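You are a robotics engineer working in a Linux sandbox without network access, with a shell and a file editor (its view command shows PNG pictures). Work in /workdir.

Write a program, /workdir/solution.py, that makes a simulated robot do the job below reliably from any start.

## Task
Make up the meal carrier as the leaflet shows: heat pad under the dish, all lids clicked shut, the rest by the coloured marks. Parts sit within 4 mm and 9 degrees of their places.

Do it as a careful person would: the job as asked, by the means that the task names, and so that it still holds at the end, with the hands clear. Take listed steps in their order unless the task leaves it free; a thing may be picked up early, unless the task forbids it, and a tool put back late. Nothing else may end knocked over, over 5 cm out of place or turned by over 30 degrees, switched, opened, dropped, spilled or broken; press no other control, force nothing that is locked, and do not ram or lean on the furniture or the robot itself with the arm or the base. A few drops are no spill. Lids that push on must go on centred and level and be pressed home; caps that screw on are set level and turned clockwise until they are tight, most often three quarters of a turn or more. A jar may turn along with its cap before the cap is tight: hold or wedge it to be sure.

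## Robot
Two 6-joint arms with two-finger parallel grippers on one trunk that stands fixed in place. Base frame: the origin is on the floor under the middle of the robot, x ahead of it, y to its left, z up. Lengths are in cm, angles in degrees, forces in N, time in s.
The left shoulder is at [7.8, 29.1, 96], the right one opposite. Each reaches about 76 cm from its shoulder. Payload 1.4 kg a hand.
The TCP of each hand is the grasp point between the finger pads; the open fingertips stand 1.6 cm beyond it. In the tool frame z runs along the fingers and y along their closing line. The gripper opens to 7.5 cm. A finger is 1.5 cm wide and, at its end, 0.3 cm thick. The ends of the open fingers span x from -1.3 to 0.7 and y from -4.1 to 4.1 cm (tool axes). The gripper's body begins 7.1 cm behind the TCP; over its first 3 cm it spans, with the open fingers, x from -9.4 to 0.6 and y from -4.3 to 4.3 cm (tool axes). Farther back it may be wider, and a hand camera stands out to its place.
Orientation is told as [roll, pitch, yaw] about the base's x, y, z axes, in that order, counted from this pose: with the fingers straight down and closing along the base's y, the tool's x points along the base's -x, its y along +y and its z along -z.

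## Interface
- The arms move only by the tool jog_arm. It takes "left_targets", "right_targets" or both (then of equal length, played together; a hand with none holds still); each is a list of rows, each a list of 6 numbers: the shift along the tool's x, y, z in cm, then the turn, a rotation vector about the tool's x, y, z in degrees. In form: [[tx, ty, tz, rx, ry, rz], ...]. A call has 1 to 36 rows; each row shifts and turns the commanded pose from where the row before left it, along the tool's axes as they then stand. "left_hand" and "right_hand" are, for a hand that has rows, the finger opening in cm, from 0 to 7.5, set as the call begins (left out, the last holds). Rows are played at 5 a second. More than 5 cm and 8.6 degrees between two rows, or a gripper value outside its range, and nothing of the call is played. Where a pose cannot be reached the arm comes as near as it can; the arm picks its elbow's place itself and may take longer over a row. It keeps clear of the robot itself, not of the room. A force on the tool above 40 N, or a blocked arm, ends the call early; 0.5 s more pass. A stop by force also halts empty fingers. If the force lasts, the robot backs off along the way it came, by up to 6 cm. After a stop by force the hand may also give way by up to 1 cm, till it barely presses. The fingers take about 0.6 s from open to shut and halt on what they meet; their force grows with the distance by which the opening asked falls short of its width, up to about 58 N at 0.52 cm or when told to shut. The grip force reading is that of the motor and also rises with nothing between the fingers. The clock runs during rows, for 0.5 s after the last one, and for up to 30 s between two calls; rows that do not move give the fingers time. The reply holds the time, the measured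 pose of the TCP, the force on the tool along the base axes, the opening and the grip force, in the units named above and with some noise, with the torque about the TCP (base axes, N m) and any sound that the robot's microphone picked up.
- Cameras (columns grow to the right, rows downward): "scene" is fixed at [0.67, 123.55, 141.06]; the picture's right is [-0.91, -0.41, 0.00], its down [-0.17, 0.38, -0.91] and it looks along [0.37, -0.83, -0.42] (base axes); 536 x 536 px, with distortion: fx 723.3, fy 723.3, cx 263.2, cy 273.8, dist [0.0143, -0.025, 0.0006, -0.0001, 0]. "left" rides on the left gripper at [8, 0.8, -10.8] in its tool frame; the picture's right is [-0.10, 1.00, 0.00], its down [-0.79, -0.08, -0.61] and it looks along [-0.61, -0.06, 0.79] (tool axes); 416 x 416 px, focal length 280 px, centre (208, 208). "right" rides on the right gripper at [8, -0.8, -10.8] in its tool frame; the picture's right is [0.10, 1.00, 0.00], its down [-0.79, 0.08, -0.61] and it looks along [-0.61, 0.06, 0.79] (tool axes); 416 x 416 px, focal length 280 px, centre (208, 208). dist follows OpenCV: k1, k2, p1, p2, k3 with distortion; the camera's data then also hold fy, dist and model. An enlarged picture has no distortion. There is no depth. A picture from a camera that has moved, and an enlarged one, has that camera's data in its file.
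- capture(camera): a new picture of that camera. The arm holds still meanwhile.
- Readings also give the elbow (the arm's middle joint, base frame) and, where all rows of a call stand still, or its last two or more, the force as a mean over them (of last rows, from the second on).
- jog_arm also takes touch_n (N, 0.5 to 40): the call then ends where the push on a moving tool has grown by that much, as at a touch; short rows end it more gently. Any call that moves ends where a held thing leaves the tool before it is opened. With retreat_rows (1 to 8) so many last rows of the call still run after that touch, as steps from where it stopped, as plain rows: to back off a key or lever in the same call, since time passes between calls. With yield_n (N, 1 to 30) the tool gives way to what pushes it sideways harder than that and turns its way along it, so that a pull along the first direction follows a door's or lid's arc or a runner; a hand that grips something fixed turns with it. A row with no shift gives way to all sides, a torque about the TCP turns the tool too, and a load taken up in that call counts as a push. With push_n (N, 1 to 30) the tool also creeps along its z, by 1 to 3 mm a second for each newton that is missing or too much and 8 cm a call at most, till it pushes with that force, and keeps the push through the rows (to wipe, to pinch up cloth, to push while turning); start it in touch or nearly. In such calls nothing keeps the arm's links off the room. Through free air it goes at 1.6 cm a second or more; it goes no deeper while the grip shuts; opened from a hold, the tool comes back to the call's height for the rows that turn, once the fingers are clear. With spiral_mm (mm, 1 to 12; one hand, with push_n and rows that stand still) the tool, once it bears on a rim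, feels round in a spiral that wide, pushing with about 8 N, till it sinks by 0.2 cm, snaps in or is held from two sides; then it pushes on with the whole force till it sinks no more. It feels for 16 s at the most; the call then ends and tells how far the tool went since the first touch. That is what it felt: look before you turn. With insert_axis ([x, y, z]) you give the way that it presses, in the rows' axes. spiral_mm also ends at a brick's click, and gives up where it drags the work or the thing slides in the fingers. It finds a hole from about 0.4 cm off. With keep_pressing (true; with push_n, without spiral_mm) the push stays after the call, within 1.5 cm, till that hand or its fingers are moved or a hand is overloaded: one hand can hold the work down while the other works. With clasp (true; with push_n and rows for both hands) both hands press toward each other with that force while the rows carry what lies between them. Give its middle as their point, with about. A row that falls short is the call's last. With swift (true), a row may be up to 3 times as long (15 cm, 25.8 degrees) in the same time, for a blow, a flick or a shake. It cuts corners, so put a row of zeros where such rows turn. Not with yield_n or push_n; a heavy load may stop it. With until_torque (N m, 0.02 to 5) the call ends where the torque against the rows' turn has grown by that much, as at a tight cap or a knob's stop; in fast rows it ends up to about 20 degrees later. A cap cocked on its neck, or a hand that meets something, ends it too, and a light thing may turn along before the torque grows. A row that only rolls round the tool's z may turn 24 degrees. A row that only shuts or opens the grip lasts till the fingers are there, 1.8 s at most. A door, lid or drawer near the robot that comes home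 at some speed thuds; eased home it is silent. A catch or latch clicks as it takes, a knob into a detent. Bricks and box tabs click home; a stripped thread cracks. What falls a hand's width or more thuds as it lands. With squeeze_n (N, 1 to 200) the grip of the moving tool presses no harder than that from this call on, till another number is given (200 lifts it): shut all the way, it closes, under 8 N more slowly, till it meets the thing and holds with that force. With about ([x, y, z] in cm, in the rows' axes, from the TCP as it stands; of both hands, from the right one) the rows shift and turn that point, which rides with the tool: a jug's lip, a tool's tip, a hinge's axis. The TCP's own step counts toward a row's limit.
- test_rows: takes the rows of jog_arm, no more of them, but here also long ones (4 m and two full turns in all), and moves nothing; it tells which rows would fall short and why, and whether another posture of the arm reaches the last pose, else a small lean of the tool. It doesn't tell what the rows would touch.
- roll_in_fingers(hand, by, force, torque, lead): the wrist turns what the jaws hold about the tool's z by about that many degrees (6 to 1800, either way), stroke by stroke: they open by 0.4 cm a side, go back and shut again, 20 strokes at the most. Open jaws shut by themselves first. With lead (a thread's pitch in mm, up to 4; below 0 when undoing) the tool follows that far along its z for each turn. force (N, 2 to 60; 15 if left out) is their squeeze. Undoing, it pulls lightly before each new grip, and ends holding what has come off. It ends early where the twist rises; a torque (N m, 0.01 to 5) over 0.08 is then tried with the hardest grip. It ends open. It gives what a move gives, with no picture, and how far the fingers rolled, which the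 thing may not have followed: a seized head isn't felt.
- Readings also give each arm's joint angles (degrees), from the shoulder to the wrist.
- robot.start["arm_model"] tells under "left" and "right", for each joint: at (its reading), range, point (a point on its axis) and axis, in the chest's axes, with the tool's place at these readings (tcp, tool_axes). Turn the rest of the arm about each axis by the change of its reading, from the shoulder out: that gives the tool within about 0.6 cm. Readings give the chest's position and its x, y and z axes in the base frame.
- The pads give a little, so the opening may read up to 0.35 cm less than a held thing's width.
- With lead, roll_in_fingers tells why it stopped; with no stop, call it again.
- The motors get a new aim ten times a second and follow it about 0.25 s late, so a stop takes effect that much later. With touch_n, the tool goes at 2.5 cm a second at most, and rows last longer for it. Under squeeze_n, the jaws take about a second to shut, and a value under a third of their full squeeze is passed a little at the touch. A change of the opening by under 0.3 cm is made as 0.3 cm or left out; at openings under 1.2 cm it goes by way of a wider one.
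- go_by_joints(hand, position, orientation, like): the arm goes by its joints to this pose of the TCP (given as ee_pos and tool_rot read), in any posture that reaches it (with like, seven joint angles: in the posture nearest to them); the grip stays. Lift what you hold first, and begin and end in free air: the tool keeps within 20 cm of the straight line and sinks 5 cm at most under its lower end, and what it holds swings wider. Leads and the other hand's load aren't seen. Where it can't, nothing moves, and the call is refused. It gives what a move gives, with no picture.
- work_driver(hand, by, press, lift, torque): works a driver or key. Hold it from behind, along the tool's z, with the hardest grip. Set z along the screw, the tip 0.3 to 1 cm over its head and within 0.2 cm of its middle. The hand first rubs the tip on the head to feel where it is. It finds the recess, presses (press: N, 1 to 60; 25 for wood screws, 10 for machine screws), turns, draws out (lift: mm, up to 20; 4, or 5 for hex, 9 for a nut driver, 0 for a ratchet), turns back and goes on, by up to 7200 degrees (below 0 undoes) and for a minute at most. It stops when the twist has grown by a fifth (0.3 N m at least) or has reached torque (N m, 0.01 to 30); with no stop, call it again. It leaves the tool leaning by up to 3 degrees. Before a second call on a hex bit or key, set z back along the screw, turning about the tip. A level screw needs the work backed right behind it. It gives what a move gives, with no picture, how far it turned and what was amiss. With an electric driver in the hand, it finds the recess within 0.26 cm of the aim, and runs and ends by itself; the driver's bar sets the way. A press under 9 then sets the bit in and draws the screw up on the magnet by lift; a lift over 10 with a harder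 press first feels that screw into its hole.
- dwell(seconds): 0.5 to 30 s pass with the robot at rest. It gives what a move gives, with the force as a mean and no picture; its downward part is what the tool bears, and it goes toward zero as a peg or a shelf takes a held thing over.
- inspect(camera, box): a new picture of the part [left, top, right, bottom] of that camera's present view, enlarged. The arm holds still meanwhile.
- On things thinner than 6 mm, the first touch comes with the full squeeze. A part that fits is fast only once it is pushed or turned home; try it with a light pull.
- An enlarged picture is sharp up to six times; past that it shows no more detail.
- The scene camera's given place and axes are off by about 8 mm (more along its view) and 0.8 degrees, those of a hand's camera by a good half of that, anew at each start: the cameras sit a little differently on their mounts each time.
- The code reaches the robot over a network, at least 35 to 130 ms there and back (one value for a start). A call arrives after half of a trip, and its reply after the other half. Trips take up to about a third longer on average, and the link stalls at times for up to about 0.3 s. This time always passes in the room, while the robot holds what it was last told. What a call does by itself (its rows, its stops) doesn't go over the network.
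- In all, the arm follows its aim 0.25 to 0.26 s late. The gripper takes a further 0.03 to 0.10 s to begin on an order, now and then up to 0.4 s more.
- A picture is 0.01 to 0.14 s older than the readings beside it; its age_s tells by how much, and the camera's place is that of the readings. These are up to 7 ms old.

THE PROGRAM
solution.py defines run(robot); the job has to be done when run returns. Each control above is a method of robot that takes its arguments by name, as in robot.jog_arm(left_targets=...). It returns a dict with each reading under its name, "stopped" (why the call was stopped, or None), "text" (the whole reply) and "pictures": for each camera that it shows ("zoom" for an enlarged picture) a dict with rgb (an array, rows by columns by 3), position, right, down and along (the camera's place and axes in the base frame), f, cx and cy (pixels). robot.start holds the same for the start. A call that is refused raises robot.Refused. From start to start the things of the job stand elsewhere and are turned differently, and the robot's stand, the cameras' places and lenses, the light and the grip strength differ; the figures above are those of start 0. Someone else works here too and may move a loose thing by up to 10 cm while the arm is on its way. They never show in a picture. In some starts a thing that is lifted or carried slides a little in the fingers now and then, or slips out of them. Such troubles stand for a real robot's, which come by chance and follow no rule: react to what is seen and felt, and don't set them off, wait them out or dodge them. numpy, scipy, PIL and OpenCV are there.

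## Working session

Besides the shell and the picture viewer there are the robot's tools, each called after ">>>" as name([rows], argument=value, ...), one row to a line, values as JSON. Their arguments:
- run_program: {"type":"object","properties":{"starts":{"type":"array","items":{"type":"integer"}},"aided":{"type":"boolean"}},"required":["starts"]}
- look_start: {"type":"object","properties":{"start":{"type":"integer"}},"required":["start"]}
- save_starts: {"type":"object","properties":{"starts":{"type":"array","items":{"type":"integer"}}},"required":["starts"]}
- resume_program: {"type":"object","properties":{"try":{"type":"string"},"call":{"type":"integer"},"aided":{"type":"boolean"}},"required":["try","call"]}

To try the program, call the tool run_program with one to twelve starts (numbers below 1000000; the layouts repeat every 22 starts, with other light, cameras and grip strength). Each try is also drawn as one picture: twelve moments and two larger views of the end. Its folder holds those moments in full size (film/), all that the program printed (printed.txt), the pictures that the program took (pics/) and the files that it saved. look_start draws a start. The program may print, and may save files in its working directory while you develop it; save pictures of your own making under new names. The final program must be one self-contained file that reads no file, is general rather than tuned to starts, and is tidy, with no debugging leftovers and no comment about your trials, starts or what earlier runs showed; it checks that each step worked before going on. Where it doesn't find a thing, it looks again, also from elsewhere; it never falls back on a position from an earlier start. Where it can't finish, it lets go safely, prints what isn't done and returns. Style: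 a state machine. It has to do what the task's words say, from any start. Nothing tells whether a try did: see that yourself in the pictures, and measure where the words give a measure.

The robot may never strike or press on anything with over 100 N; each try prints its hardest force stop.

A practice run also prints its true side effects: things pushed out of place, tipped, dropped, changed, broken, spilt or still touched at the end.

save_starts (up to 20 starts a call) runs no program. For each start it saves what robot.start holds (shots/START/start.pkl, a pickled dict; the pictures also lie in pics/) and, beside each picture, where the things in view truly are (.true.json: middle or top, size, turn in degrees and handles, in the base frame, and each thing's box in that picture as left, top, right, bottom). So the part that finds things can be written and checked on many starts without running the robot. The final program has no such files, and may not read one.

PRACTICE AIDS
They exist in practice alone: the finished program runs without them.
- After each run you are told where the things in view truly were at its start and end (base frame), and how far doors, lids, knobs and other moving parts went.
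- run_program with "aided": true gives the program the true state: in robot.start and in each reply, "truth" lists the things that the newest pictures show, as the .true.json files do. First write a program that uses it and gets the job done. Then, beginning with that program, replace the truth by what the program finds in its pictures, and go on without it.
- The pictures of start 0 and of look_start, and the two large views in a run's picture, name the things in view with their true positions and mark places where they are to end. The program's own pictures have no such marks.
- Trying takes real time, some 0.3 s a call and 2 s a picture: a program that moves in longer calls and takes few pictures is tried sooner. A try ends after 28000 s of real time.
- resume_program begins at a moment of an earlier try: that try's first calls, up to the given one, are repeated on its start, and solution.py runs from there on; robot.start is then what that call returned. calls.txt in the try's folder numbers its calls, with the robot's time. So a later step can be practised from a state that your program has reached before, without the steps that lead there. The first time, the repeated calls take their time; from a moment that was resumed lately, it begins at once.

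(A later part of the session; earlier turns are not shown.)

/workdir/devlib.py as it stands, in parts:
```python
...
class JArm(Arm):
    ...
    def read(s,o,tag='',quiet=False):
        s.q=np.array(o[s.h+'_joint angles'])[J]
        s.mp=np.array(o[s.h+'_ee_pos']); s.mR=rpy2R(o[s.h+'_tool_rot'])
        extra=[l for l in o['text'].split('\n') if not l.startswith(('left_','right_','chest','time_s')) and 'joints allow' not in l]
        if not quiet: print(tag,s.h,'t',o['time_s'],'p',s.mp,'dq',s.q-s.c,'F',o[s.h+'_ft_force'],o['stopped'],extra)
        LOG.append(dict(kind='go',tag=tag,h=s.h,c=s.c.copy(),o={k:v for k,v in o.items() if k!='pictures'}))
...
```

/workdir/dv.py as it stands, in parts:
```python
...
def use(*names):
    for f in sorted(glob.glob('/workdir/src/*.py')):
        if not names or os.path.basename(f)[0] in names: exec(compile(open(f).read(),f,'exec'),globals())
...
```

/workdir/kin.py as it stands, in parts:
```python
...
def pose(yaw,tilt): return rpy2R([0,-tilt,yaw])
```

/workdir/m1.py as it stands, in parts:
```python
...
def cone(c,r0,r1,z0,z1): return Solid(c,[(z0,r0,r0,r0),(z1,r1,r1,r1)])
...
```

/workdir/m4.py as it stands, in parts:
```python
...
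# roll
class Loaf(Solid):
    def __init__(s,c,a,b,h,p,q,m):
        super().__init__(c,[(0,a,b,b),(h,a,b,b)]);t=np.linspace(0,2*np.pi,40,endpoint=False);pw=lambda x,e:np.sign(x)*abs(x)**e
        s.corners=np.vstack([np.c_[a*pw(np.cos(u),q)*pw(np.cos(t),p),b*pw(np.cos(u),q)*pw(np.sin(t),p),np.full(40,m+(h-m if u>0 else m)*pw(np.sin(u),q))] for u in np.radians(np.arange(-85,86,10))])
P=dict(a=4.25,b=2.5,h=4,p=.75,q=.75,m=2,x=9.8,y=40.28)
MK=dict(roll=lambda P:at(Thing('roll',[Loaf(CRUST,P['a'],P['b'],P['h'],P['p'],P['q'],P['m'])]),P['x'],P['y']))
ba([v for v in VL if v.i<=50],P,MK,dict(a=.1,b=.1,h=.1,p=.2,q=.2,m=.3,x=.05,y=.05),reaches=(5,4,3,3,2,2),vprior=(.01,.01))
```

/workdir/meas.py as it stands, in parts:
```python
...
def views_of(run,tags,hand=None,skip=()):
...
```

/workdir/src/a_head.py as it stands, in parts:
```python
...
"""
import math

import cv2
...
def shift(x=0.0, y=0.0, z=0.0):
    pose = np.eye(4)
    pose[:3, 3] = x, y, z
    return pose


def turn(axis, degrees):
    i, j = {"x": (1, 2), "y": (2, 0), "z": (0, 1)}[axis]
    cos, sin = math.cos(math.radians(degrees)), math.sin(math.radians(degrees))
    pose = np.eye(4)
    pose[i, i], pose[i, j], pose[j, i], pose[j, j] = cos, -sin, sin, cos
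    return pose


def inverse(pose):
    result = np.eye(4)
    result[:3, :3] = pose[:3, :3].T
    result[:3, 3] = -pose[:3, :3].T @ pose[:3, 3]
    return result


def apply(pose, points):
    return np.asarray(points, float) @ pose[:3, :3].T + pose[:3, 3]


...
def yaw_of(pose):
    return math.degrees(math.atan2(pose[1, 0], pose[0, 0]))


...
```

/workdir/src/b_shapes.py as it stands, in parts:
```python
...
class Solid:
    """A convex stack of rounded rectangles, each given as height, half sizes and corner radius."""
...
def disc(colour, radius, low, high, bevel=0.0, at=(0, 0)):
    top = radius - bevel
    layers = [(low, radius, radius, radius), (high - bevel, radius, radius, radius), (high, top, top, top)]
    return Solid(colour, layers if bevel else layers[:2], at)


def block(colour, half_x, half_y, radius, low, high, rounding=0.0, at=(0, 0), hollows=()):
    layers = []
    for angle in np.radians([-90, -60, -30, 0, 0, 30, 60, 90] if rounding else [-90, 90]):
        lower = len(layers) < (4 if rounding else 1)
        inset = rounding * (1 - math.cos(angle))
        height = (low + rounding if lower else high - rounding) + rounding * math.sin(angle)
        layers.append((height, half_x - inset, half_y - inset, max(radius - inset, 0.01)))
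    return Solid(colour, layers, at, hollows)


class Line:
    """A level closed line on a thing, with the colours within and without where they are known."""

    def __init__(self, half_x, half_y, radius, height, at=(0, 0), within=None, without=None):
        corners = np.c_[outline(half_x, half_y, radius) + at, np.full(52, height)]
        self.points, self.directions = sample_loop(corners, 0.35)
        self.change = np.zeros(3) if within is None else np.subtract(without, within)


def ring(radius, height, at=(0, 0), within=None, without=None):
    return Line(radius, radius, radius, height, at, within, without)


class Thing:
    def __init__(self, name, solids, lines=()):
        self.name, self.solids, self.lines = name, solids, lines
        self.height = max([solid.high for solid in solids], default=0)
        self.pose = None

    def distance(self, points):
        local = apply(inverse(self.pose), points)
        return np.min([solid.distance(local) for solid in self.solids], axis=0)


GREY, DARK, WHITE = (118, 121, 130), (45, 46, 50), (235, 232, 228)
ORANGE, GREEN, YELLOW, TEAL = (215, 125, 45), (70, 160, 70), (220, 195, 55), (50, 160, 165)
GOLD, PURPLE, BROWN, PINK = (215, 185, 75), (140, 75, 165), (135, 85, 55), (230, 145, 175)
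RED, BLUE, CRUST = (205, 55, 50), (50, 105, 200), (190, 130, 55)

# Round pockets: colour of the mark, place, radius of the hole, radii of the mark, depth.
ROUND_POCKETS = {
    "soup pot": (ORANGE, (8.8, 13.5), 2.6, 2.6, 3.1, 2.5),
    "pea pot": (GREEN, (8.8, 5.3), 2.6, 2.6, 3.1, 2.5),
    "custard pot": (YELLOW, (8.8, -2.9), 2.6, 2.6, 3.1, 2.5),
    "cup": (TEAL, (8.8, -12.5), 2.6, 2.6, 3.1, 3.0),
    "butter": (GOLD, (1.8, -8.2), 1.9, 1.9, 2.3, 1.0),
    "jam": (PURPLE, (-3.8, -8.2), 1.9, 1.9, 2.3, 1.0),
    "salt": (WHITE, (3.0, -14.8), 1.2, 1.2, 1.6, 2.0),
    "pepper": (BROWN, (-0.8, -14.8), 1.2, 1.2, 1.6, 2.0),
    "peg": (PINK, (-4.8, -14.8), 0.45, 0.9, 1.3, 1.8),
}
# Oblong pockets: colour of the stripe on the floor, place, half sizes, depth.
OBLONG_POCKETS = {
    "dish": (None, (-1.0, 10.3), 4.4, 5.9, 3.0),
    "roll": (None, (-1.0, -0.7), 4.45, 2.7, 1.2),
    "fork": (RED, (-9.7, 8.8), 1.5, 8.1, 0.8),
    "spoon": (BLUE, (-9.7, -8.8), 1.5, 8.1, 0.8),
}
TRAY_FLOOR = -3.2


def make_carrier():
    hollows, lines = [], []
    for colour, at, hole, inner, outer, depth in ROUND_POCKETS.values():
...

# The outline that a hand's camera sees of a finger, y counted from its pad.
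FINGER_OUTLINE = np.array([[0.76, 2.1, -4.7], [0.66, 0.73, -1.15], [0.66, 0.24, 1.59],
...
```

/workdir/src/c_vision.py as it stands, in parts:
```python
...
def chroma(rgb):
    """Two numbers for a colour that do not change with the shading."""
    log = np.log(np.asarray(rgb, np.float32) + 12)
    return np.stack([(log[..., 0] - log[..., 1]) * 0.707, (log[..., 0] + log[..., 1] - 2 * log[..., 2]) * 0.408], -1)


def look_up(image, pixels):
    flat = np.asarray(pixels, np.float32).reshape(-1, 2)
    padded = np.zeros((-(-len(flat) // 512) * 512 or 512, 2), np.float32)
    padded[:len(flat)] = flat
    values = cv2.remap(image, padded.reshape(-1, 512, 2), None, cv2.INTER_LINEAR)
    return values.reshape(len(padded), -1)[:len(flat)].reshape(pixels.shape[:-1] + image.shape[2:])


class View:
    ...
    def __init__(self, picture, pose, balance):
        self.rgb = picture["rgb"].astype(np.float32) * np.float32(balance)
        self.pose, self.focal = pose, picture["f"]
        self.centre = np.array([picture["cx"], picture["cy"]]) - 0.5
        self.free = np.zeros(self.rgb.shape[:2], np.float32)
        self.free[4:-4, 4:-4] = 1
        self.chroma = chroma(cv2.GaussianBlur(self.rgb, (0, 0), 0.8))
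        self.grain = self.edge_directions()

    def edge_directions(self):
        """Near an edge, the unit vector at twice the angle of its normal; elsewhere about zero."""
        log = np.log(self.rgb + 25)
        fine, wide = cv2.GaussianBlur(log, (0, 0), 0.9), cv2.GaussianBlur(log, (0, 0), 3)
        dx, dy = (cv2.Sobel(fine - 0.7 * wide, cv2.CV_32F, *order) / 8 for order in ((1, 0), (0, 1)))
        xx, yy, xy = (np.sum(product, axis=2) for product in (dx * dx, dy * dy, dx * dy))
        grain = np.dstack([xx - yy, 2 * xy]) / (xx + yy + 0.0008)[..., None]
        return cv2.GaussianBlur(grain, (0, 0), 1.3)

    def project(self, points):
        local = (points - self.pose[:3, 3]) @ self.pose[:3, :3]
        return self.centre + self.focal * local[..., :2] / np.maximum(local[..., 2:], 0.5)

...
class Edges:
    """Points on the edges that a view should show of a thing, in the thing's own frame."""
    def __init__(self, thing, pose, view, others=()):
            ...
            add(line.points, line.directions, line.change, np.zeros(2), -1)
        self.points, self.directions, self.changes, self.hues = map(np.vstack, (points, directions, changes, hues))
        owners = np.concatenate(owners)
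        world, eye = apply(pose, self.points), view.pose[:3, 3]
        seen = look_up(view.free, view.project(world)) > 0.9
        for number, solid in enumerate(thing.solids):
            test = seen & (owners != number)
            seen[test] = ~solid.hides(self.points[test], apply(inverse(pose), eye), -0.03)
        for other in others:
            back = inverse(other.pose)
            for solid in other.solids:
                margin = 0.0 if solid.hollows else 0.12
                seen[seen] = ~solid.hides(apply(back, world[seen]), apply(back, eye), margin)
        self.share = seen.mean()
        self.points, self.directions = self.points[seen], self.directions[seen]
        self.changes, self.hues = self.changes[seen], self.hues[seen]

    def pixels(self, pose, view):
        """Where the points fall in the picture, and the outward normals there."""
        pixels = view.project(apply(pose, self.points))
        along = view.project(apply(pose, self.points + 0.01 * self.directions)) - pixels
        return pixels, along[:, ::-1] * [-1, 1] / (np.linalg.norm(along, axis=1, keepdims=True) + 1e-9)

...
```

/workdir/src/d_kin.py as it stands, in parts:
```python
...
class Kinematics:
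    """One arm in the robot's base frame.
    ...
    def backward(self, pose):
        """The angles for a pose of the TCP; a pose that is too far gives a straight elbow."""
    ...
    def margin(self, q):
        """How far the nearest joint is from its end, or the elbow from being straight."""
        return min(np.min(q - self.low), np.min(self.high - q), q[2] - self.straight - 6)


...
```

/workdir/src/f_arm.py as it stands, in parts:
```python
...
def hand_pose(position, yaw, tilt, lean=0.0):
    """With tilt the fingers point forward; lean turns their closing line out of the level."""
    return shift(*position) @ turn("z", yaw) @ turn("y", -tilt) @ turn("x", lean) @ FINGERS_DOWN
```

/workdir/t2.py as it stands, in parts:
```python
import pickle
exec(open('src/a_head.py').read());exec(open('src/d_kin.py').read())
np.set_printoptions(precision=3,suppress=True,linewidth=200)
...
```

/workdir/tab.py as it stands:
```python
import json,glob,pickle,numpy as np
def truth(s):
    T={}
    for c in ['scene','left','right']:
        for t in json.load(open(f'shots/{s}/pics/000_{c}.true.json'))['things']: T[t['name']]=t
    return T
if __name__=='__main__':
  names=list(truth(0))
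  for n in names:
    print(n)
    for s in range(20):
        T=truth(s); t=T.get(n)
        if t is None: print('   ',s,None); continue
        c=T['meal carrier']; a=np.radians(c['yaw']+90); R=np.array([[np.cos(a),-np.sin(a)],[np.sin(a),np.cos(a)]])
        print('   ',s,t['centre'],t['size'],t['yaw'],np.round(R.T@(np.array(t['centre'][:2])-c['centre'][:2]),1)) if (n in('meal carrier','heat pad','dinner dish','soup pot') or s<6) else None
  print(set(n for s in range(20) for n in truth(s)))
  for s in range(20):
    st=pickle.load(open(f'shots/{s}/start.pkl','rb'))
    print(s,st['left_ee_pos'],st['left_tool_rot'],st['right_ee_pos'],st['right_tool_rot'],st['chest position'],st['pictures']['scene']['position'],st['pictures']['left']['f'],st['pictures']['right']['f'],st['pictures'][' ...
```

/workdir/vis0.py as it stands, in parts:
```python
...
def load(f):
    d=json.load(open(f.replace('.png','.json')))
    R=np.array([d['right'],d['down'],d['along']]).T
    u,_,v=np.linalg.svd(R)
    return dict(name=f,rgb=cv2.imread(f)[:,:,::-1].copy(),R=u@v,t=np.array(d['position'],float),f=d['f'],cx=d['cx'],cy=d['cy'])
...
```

```bash
cd /workdir; python3 - <<'EOF'
s=open('src/b_shapes.py').read()
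a=s.index('class Thing:');b=s.index('# The outline that a hand')
new='''class Thing:
    """Solids and lines with a pose. It looks the same after a turn by its period; 0 stands for round."""

    def __init__(self, name, solids, lines=(), period=0, tint=None):
        self.name, self.solids, self.lines, self.period = name, solids, lines, period
        self.height = max([solid.high for solid in solids], default=0)
        self.bound = max([np.linalg.norm(solid.corners, axis=1).max() for solid in solids], default=0)
        self.tint = tint or (solids[0] if solids else None)
        self.pose = None

    def distance(self, points):
        local = apply(inverse(self.pose), points)
        return np.min([solid.distance(local) for solid in self.solids], axis=0)


class Hold:
    """A way to take a part: where the fingertips meet it, how wide it is there, and the hand's yaws on it."""

    def __init__(self, width, height, at=(0, 0), yaws=None):
        self.width, self.height, self.at, self.yaws = width, height, at, yaws


class Part(Thing):
    """A thing to be put in. Its seat is a pose on its host, and it goes in by `depth` to get there."""

    def __init__(self, name, solids, lines, holds, squeeze, period=0, tint=None):
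        super().__init__(name, solids, lines, period, tint)
        self.holds, self.squeeze = holds, squeeze
        self.host = self.seat = self.depth = self.stand = None
        self.snaps = self.done = False

    def on(self, host, seat, depth, snaps=False):
        self.host, self.seat, self.depth, self.snaps = host, seat, depth, snaps
        return self

    def into(self, carrier, pocket=None, raised=0.0, yaw=0):
        _, at, *_, depth = {**ROUND_POCKETS, **OBLONG_POCKETS}[pocket or self.name]
        return self.on(carrier, shift(*at, raised - depth) @ turn("z", yaw), depth - raised)


GREY, DARK, WHITE = (118, 121, 130), (45, 46, 50), (215, 211, 206)
ORANGE, GREEN, YELLOW, TEAL = (195, 120, 42), (85, 150, 62), (195, 170, 55), (48, 135, 140)
GOLD, PURPLE, BROWN, PINK = (205, 178, 65), (135, 80, 160), (95, 60, 38), (205, 142, 165)
RED, BLUE, CRUST, PASTA = (185, 55, 50), (45, 88, 170), (165, 112, 55), (170, 132, 50)

# Round pockets: colour of the mark, place, radius of the hole, radii of the mark, depth.
ROUND_POCKETS = {
    "soup pot": (ORANGE, (8.8, 13.5), 2.6, 2.6, 3.1, 2.2),
    "pea pot": (GREEN, (8.8, 5.3), 2.6, 2.6, 3.1, 2.2),
    "custard pot": (YELLOW, (8.8, -2.9), 2.6, 2.6, 3.1, 2.2),
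    "cup": (TEAL, (8.8, -12.5), 2.6, 2.6, 3.1, 2.6),
    "butter": (GOLD, (1.8, -8.2), 1.9, 1.9, 2.3, 0.8),
    "jam": (PURPLE, (-3.8, -8.2), 1.9, 1.9, 2.3, 0.8),
    "salt": (WHITE, (3.0, -14.8), 1.2, 1.2, 1.6, 1.6),
    "pepper": (BROWN, (-0.8, -14.8), 1.2, 1.2, 1.6, 1.6),
    "peg": (PINK, (-4.8, -14.8), 0.45, 0.9, 1.3, 1.6),
}
# Oblong pockets: colour of the stripe on the floor, place, half sizes, depth.
OBLONG_POCKETS = {
    "dish": (None, (-1.0, 10.3), 4.4, 5.9, 3.0),
    "roll": (None, (-1.0, -0.7), 4.45, 2.7, 1.2),
    "fork": (RED, (-9.7, 8.8), 1.5, 8.1, 0.8),
    "spoon": (BLUE, (-9.7, -8.8), 1.5, 8.1, 0.8),
}
TABLE, TRAY_FLOOR = -3.6, -3.2


def make_carrier():
    hollows, lines = [], []
    for colour, at, hole, inner, outer, depth in ROUND_POCKETS.values():
        hollows.append(disc(None, hole, -depth, 5, at=at))
        lines += [ring(outer, 0, at, colour, GREY), ring(inner, 0, at, DARK if hole == inner else GREY, colour)]
    for stripe, at, half_x, half_y, depth in OBLONG_POCKETS.values():
        hollows.append(block(None, half_x, half_y, 0.3, -depth, 5, at=at))
        lines.append(Line(half_x, half_y, 0.3, 0, at, DARK, GREY))
        if stripe:
            lines.append(Line(0.4, 7.5, 0.01, 0.03 - depth, at, stripe, GREY))
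    x, y = OBLONG_POCKETS["dish"][1]
    ribs = [block(None, 0.17, 5.15, 0.01, -3, -2.6, at=(x + side, y)) for side in (-2.93, 2.93)]
    carrier = Thing("carrier", [block(None, 13, 18, 1.5, TABLE, 0, hollows=hollows)] + ribs, lines)
    carrier.pose = np.eye(4)
    return carrier


def make_leaflet():
    """The room that is kept free for the leaflet, which leans back behind the carrier."""
    leaflet = Thing("leaflet", [block(None, 2, 21.5, 0.01, 0, 30, at=(2, 0))])
    leaflet.pose = shift(17.6, 0, TABLE) @ turn("y", 17)
    return leaflet


def make_tray():
    body = block(None, 15.55, 12.5, 1.0, 0, 1.0, hollows=[block(None, 15.2, 12.15, 0.7, TRAY_FLOOR - TABLE, 5)])
    return Thing("tray", [body], [Line(15.5, 12.45, 1.0, 1.0), Line(15.2, 12.15, 0.7, 0.8)], 180)


def make_pot(name, colour, height, inner, grip_height):
    return Part(name, [cone(colour, 2.42, 2.5, 0, height)], [ring(2.5, height), ring(inner, height)],
                [Hold(5, grip_height)], 20, tint=disc(colour, 2.4, 0, height - 2))


def make_portion(name, colour):
    return Part(name, [cone(colour, 1.75, 1.8, 0.7, 1.9), cone(WHITE, 1.7, 1.75, 0, 0.7)], [ring(1.8, 1.9)],
                [Hold(3.6, 1.0)], 10)


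def make_shaker(name, colour):
    return Part(name, [disc(colour, 1.06, 0, 3.55), disc(WHITE, 1.1, 3.55, 4.5, 0.3)], [ring(0.8, 4.5)],
                [Hold(2.2, 2.3)], 20)


def make_cutlery(name, colour):
    solids = [block(colour, 4.65, 1.2, 0.55, 0, 2, 0.53, at=(-3.1, 0)), block(None, 3.1, 1.3, 1.0, 0.6, 1.4, at=(4.7, 0))]
    return Part(name, solids, [], [Hold(2.4, 0.95, (-2.3, 0), (0, 180))], 30, 360)


def make_parts(carrier):
    """The parts in the order of the leaflet."""
    pad = Part("heat pad", [block(RED, 2.5, 5.4, 0.53, 0, 1.6, 0.5)], [], [Hold(5, 0.55, yaws=(-90, 90))], 15, 180)
    pad.into(carrier, "dish")
    walls = [Hold(0.26, 3.0, (x, 0), (-90, 90)) for x in (-4.12, 4.12)]
    walls += [Hold(0.26, 3.0, (0, y), (0, 180)) for y in (-5.62, 5.62)]
    dish = Part("dish", [block(WHITE, 4.25, 5.75, 0.75, 0, 4.6, hollows=[block(None, 3.99, 5.49, 0.5, 2.6, 9)])],
                [Line(4.25, 5.75, 0.75, 4.6), Line(3.99, 5.49, 0.5, 4.6)], walls, 40, 180, block(PASTA, 3, 4.2, 1, 2.6, 3.4))
    dish.into(carrier, raised=pad.height)
    cover = Part("dish lid", [block(BLUE, 4.62, 6.11, 1.0, 0, 1.16, 0.45), block(WHITE, 0.6, 2.4, 0.1, 1.16, 2.83)],
                 [Line(0.6, 2.4, 0.1, 2.83)], [Hold(1.2, 1.4, yaws=(-90, 90))], 40, 180)
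    cover.on(dish, shift(z=dish.height - 0.85), 0.85, True)
    cup = make_pot("cup", TEAL, 8, 2.2, 5.0).into(carrier)
    pots = [make_pot(name, ROUND_POCKETS[name][0], 5, 2.3, 2.7).into(carrier)
            for name in ("custard pot", "pea pot", "soup pot")]
    spout = Part("cup lid", [disc(TEAL, 2.9, 0, 1.14), disc(WHITE, 1.0, 1.14, 2.33)],
                 [ring(2.9, 1.14), ring(1.0, 2.33), ring(0.44, 2.33)], [Hold(5.8, 0.2)], 30)
    spout.on(cup, shift(z=cup.height - 0.85), 0.85, True)
    lids = [Part("snap lid", [disc(WHITE, 2.95, 0, 1.1, 0.12)], [ring(2.9, 1.05)], [Hold(5.9, 0.2)], 30)
            .on(pot, shift(z=pot.height - 0.85), 0.85, True) for pot in pots]
    straw = Part("straw", [disc(WHITE, 0.4, 0, 13.5)], [], [Hold(0.8, 10.2)], 8).on(spout, shift(z=-6.85), 9.18)
    straw.stand = Thing("holder", [disc(WHITE, 1.1, 0, 3.5)], [ring(1.1, 3.5)])
    roll = Part("roll", [Loaf(CRUST, 4.25, 2.5, 4)], [], [Hold(5, 1.4, yaws=(0, 180))], 4, 180).into(carrier)
    peg = Part("peg", [disc(PINK, 0.88, 1.6, 3.4, 0.1), disc(PINK, 0.4, 0, 1.6)], [], [Hold(1.8, 1.9)], 25).into(carrier)
    peg.stand = Thing("holder", [disc(WHITE, 1.1, -0.2, 1.6)])
    return [pad, dish, cover, cup, *pots, spout, *lids, straw,
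            make_portion("jam", PURPLE).into(carrier), make_portion("butter", GOLD).into(carrier), roll,
            peg, make_shaker("pepper", BROWN).into(carrier), make_shaker("salt", WHITE).into(carrier),
            make_cutlery("spoon", BLUE).into(carrier, yaw=-90), make_cutlery("fork", RED).into(carrier, yaw=-90)]


'''
s=s[:a]+new+s[b:]
s=s.replace('''def block(''','''def cone(colour, bottom, top, low, high):
    return Solid(colour, [(low, bottom, bottom, bottom), (high, top, top, top)])


def block(''')
s=s.replace('''class Line:''','''class Loaf(Solid):
    """A solid that is rounded all over, and widest at a quarter of its height."""

    def __init__(self, colour, half_x, half_y, height):
        super().__init__(colour, [(0, half_x, half_y, half_y), (height, half_x, half_y, half_y)])
        around, up = np.meshgrid(np.radians(np.arange(0, 360, 9)), np.radians(np.arange(-85, 86, 10)))
        x, y, z = (np.sign(wave) * np.abs(wave) ** power
                   for wave, power in ((np.cos(around), 0.76), (np.sin(around), 0.76), (np.sin(up), 0.57)))
        girth = np.cos(up) ** 0.57
        z = height / 4 * (1 + z * np.where(z > 0, 2.85, 1))
        self.corners = np.c_[(half_x * girth * x).ravel(), (half_y * girth * y).ravel(), z.ravel()]


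class Line:''')
open('src/b_shapes.py','w').write(s)

s=open('src/c_vision.py').read()
s=s.replace('''        self.chroma = chroma(cv2.GaussianBlur(self.rgb, (0, 0), 0.8))
        self.grain = self.edge_directions()

    def edge_directions(self):''','''        self.chroma = chroma(cv2.GaussianBlur(self.rgb, (0, 0), 0.8))

    @cached_property
    def grain(self):''')
s=s.replace("return cv2.GaussianBlur(grain, (0, 0), 1.3)","return cv2.GaussianBlur(grain, (0, 0), 1.6)")
s=s.replace('''    def project(self, points):''','''    def likeness(self, colour):
        """How well each pixel has the colour, from 0 to 1."""
        hue = chroma(colour)
        size = np.linalg.norm(hue)
        if size < 0.1:
            bright = np.clip(self.rgb.mean(axis=2) / 40 - 1.8, 0, 1)
            return bright * np.exp(-0.5 * np.sum((self.chroma - hue) ** 2, axis=2) / 0.08 ** 2)
        along, across = self.chroma @ hue / size ** 2, self.chroma @ (hue[::-1] * np.float32([-1, 1])) / size ** 2
        angle = np.arctan2(across, along) / (0.14 + 0.045 / size)
        return np.clip(3.3 * along - 1.2, 0, 1) * np.clip(5 - 2 * along, 0, 1) * np.exp(-0.5 * angle ** 2)

    def project(self, points):''')
s=s.replace('''            back = inverse(other.pose)
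            for solid in other.solids:
                margin''','''            back = inverse(other.pose)
            for solid in other.solids if seen.any() else ():
                margin''')
s=s.replace('''        for other in others:
            back''','''        for other in (other for other in others if other is not thing):
            back''')
s+='''

def tint_points(thing):
    """Points within the thing that show its colour from every side."""
    solid = thing.tint
    box = np.mgrid[-1:1:5j, -1:1:5j, -1:1:3j].reshape(3, -1).T
    points = solid.middle + box * [0.85 * solid.half_x, 0.85 * solid.half_y, 0.35 * (solid.high - solid.low)]
    return points[solid.distance(points) < -0.02][::2]


def search(thing, views, places, others=()):
    """The level poses, out of the places and all yaws, at which the views show the thing best, each with its score."""
    yaws = np.arange(-thing.period / 2, thing.period / 2, min(10, 40 / thing.bound)) if thing.period else [0]
    masks = []
    for view in views:
        masked = copy.copy(view)
        masked.free = view.free.copy()
        for other in others:
            for solid in other.solids:
                if solid.colour is not None:
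                    masked.cover(apply(other.pose, solid.corners), 1)
        masks.append(masked.free)
    tinted = thing.tint.colour is not None
    maps = [np.dstack([view.likeness(thing.tint.colour) * mask if tinted else mask, mask, view.grain * mask[..., None]])
            for view, mask in zip(views, masks)]

    def colour_score(spots, points):
        sums = sum(look_up(layers[..., :2], view.project(spots[:, None] + points)).mean(axis=1)
                   for view, layers in zip(views, maps))
        return sums[:, 0] / (sums[:, 1] + 0.15)

    def edge_score(spots, pose):
        sums, count = np.zeros((len(spots), 2)), 1
        for view, layers in zip(views, maps):
            edges = Edges(thing, pose, view)
            if len(edges.points):
                points, normals = apply(pose, edges.points)[::2] - pose[:3, 3], edges.pixels(pose, view)[1][::2]
                doubled = np.c_[normals[:, 0] ** 2 - normals[:, 1] ** 2, 2 * normals[:, 0] * normals[:, 1]]
                values = look_up(layers, view.project(spots[:, None] + points))
                sums += np.c_[np.einsum("snc,nc->s", values[..., 2:], doubled), values[..., 1].sum(axis=1)]
                count = max(count, len(points) / edges.share)
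        return np.maximum(sums[:, 0], 0) / (sums[:, 1] + 0.4 * count)

    if tinted:
        places = places[colour_score(places, thing.tint.middle[None]) > 0.3]
    found = []
    for yaw in yaws:
        colours = colour_score(places, apply(turn("z", yaw), tint_points(thing))) if tinted else np.ones(len(places))
        spots, colours = places[colours > 0.35], colours[colours > 0.35]
        _, blocks = np.unique(np.floor(spots / (7, 7, 0.2)), axis=0, return_inverse=True)
        for number in np.unique(blocks):
            inside = spots[blocks == number]
            scores = colours[blocks == number] * edge_score(inside, shift(*inside.mean(axis=0)) @ turn("z", yaw))
            found += [(scores[i], shift(*inside[i]) @ turn("z", yaw)) for i in np.argsort(-scores)[:1]]
    return sorted(found, key=lambda item: -item[0])
'''
open('src/c_vision.py','w').write(s)
s=open('src/a_head.py').read()
s=s.replace('import math\n','import copy\nimport math\nfrom functools import cached_property\n')
open('src/a_head.py','w').write(s)
EOF
cat > s1.py <<'EOF'
exec(open('/workdir/meas.py').read())
VL=views_of('010_start4',('tray',),'left');VR=views_of('011_start2',('tray',))
C=make_carrier();parts=make_parts(C)
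for V,ids,b,y in((VL,(41,42,48),(.97,1,1.03),33),(VR,(10,11,22),(.84,.85,.88),-33)):
    V=[v for v in V if v.i in ids]
    for v in V: v.rgb*=np.float32(b);v.chroma=chroma(cv2.GaussianBlur(v.rgb,(0,0),.8))
    places=np.mgrid[-18:18:.3,y-15:y+15:.3,-3.2:-3.1].reshape(3,-1).T
    t0=time.time();r=search(make_tray(),V,np.mgrid[-4:5:.3,y-4:y+4:.3,-3.6:-3.5].reshape(3,-1).T);print('tray',round(time.time()-t0,1),[(round(s,2),p[:2,3].round(1).tolist(),round(yaw_of(p))) for s,p in r[:3]])
    for p in parts[:9]+parts[11:]:
        t0=time.time();r=search(p,V,places);print(p.name,round(time.time()-t0,1),[(round(float(s),2),q[:2,3].round(1).tolist(),round(yaw_of(q))) for s,q in r[:4]])
EOF
python3 s1.py
```

```text
tray 1.8 [(np.float64(0.58), [0.5, 33.2], 0), (np.float64(0.54), [0.2, 33.2], -2), (np.float64(0.54), [-0.1, 33.2], 0)]
heat pad 0.7 [(0.58, [11.7, 27.9], -2), (0.55, [11.4, 28.2], -2), (0.53, [11.7, 28.2], 5), (0.52, [12.0, 27.9], 5)]
dish 1.4 [(0.47, [-9.0, 28.2], 2), (0.46, [-9.0, 28.2], -3), (0.43, [-9.0, 27.9], -3), (0.43, [-9.0, 27.9], 2)]
dish lid 1.5 [(0.41, [2.1, 28.2], 3), (0.41, [2.1, 28.2], -2), (0.37, [2.4, 27.9], -2), (0.37, [2.4, 27.9], 3)]
cup 0.0 []
custard pot 0.0 [(0.14, [-10.8, 31.2], 0), (0.09, [-6.9, 31.2], 0), (0.04, [-9.9, 25.2], 0), (0.03, [-6.9, 25.2], 0)]
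pea pot 0.0 []
soup pot 0.1 [(0.24, [8.7, 40.2], 0), (0.15, [-10.8, 31.2], 0), (0.11, [6.9, 39.9], 0), (0.09, [-6.9, 31.2], 0)]
cup lid 0.0 []
snap lid 0.1 [(0.13, [12.6, 36.3], 0), (0.12, [12.9, 18.0], 0), (0.1, [14.1, 19.2], 0), (0.08, [13.8, 47.7], 0)]
straw 0.1 [(0.25, [17.7, 21.3], 0), (0.2, [17.7, 20.7], 0), (0.14, [-13.8, 33.0], 0), (0.11, [0.0, 34.8], 0)]
jam 0.0 []
butter 0.0 [(0.14, [-9.9, 31.8], 0), (0.13, [-6.6, 31.8], 0), (0.09, [-10.5, 24.3], 0), (0.07, [7.8, 40.8], 0)]
roll 0.7 [(0.46, [9.9, 40.5], 0), (0.41, [9.9, 40.5], 8), (0.4, [9.9, 40.5], -8), (0.31, [9.9, 40.5], 16)]
peg 0.0 []
pepper 0.1 [(0.12, [6.9, 41.1], 0), (0.1, [10.5, 39.0], 0), (0.05, [10.5, 42.9], 0), (0.05, [-1.8, 37.2], 0)]
salt 0.1 [(0.18, [0.3, 35.4], 0), (0.15, [-14.1, 31.8], 0), (0.12, [10.5, 20.4], 0), (0.1, [10.2, 34.5], 0)]
spoon 1.9 [(0.53, [-5.7, 37.8], 2), (0.47, [-5.7, 37.5], -3), (0.37, [-5.7, 38.1], 7), (0.36, [4.8, 32.4], 87)]
fork 1.7 [(0.51, [-5.7, 42.9], 2), (0.5, [-5.7, 42.9], -3), (0.44, [-5.7, 43.5], 7), (0.43, [11.7, 25.2], -89)]
tray 1.7 [(np.float64(0.4), [0.2, -33.1], 0), (np.float64(0.38), [-0.1, -33.1], 0), (np.float64(0.36), [-0.1, -32.8], -2)]
heat pad 0.1 []
dish 0.8 [(0.06, [-4.2, -33.9], 21), (0.06, [-4.2, -33.6], 17), (0.05, [-6.0, -31.8], -80), (0.05, [-5.7, -31.5], -85)]
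dish lid 0.1 []
cup 0.0 [(0.34, [5.7, -41.4], 0), (0.12, [6.0, -42.3], 0), (0.11, [5.1, -33.0], 0), (0.05, [7.2, -42.0], 0)]
custard pot 0.0 [(0.27, [-2.7, -33.0], 0), (0.18, [-3.0, -24.9], 0), (0.03, [4.8, -23.1], 0), (0.02, [-2.4, -36.3], 0)]
pea pot 0.0 [(0.28, [-2.7, -41.4], 0), (0.08, [-2.7, -42.3], 0)]
soup pot 0.0 [(0.46, [-2.7, -33.0], 0), (0.03, [-2.4, -36.3], 0), (0.02, [1.5, -33.3], 0), (0.0, [0.0, -35.7], 0)]
cup lid 0.0 [(0.4, [5.7, -33.0], 0), (0.12, [12.3, -44.7], 0), (0.08, [6.3, -42.0], 0), (0.07, [6.6, -42.3], 0)]
snap lid 0.1 [(0.3, [-10.8, -24.6], 0), (0.3, [-10.8, -33.0], 0), (0.29, [-10.8, -41.4], 0), (0.11, [-10.8, -42.3], 0)]
straw 0.1 [(0.23, [17.7, -20.7], 0), (0.19, [17.4, -21.3], 0), (0.1, [16.8, -42.6], 0), (0.09, [16.5, -41.7], 0)]
jam 0.0 [(0.35, [11.7, -24.0], 0)]
butter 0.0 [(0.41, [4.8, -24.0], 0), (0.09, [-4.2, -25.2], 0), (0.09, [-0.6, -33.6], 0), (0.06, [0.0, -32.7], 0)]
roll 0.4 [(0.19, [-3.0, -32.7], -16), (0.18, [-3.0, -33.0], -8), (0.18, [-3.0, -32.7], -25), (0.18, [-3.0, -33.3], 8)]
peg 0.0 [(0.1, [13.2, -36.6], 0), (0.01, [14.4, -36.6], 0)]
pepper 0.0 [(0.15, [12.9, -31.2], 0), (0.09, [-1.5, -32.1], 0), (0.02, [-2.1, -35.1], 0), (0.01, [0.3, -31.5], 0)]
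salt 0.2 [(0.17, [17.7, -20.1], 0), (0.15, [11.4, -19.5], 0), (0.15, [8.7, -28.2], 0), (0.11, [-11.7, -34.8], 0)]
spoon 0.2 []
fork 0.2 []
```

```bash
cd /workdir; cat > r1.py <<'EOF'
exec(open('/workdir/dv.py').read());use('a','d','e','f')
from tab import truth
for s in (0,3,6,8,10,12):
    S0=pickle.load(open(f'shots/{s}/start.pkl','rb'));K=Kinematics(S0['arm_model']['left'],np.array(S0['chest position']));print(s,K.shoulder[:3,3],K.upper,K.fore,K.link,K.tool,K.straight,K.low,K.high,truth(s)['heat pad']['centre'])
for px,py,yw in ((64.5,34.6,2),(63.9,33.1,-1)):
  for tw in (0,10,15,20,25):
    best=(99,)
    for sg in (1,-1):
      for tilt in range(-20,46,5):
        for off in (-3,0,3):
          for lean in range(0,25):
            T=hand_pose((px,py+off,77.0),yw+sg*(90-tw),tilt,sg*lean)@shift(-.3,0,-1.6)
            T2=hand_pose((px,py+off,77.0),yw+sg*(90-tw),tilt,-sg*lean)@shift(-.3,0,-1.6)
            m=max(K.margin(K.backward(T)),K.margin(K.backward(T2)))
            if m>3:
                if lean<best[0]: best=(lean,sg,tilt,off,m)
                break
    print(px,tw,best)
EOF
python3 r1.py
```

```text
0 [ 6.   29.98 96.01] 26.40403378273857 25.22432754306842 7.403438791257905 [ 4.4   0.   16.63] 13.756091169973246 [-173.  -88.    2.  -88.  -88. -118.] [148. 118. 175.  88.  88. 118.] [64.5, 34.6, 77.2]
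3 [ 6.   29.99 96.  ] 26.397081278050422 25.22301726598148 7.407780002216508 [ 4.4   0.   16.63] 13.773117842476651 [-173.  -88.    2.  -88.  -88. -118.] [148. 118. 175.  88.  88. 118.] [63.8, 33.1, 77.2]
6 [ 6.01 29.99 95.99] 26.39897535890361 25.22632355298726 7.4031822344449605 [ 4.4  -0.   16.63] 13.770985510347614 [-173.  -88.    2.  -88.  -88. -118.] [148. 118. 175.  88.  88. 118.] [63.8, 33.1, 77.2]
8 [ 6.   30.01 95.99] 26.39840146675552 25.22424428996833 7.402329785381136 [ 4.4  -0.   16.62] 13.775289762360643 [-173.  -88.    2.  -88.  -88. -118.] [148. 118. 175.  88.  88. 118.] [63.8, 33.1, 77.2]
10 [ 5.99 30.01 96.  ] 26.40035037646281 25.223185762310045 7.402454546997585 [ 4.4   0.01 16.63] 13.78090480035992 [-173.  -88.    2.  -88.  -88. -118.] [148. 118. 175.  88.  88. 118.] [63.8, 33.1, 77.2]
12 [ 6.   29.98 96.  ] 26.403060428670003 25.22272586379196 7.395046679225198 [ 4.4   0.   16.63] 13.729850721485406 [-173.  -88.    2.  -88.  -88. -118.] [148. 118. 175.  88.  88. 118.] [63.8, 33.1, 77.2]
64.5 0 (12, 1, 35, 3, np.float64(3.544883828584144))
64.5 10 (7, 1, 40, 3, np.float64(3.142992528290339))
64.5 15 (4, 1, 45, 3, np.float64(8.713899215852937))
64.5 20 (1, 1, 45, 3, np.float64(7.803427266360231))
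64.5 25 (0, 1, 40, 3, np.float64(7.781275672261334))
63.9 0 (10, 1, 30, 3, np.float64(4.9903434298297))
63.9 10 (4, 1, 45, 3, np.float64(4.559982971902368))
63.9 15 (1, 1, 45, 3, np.float64(3.488663911007002))
63.9 20 (0, 1, 40, 3, np.float64(7.484646794844558))
63.9 25 (0, 1, 35, 0, np.float64(3.740408451690243))
```

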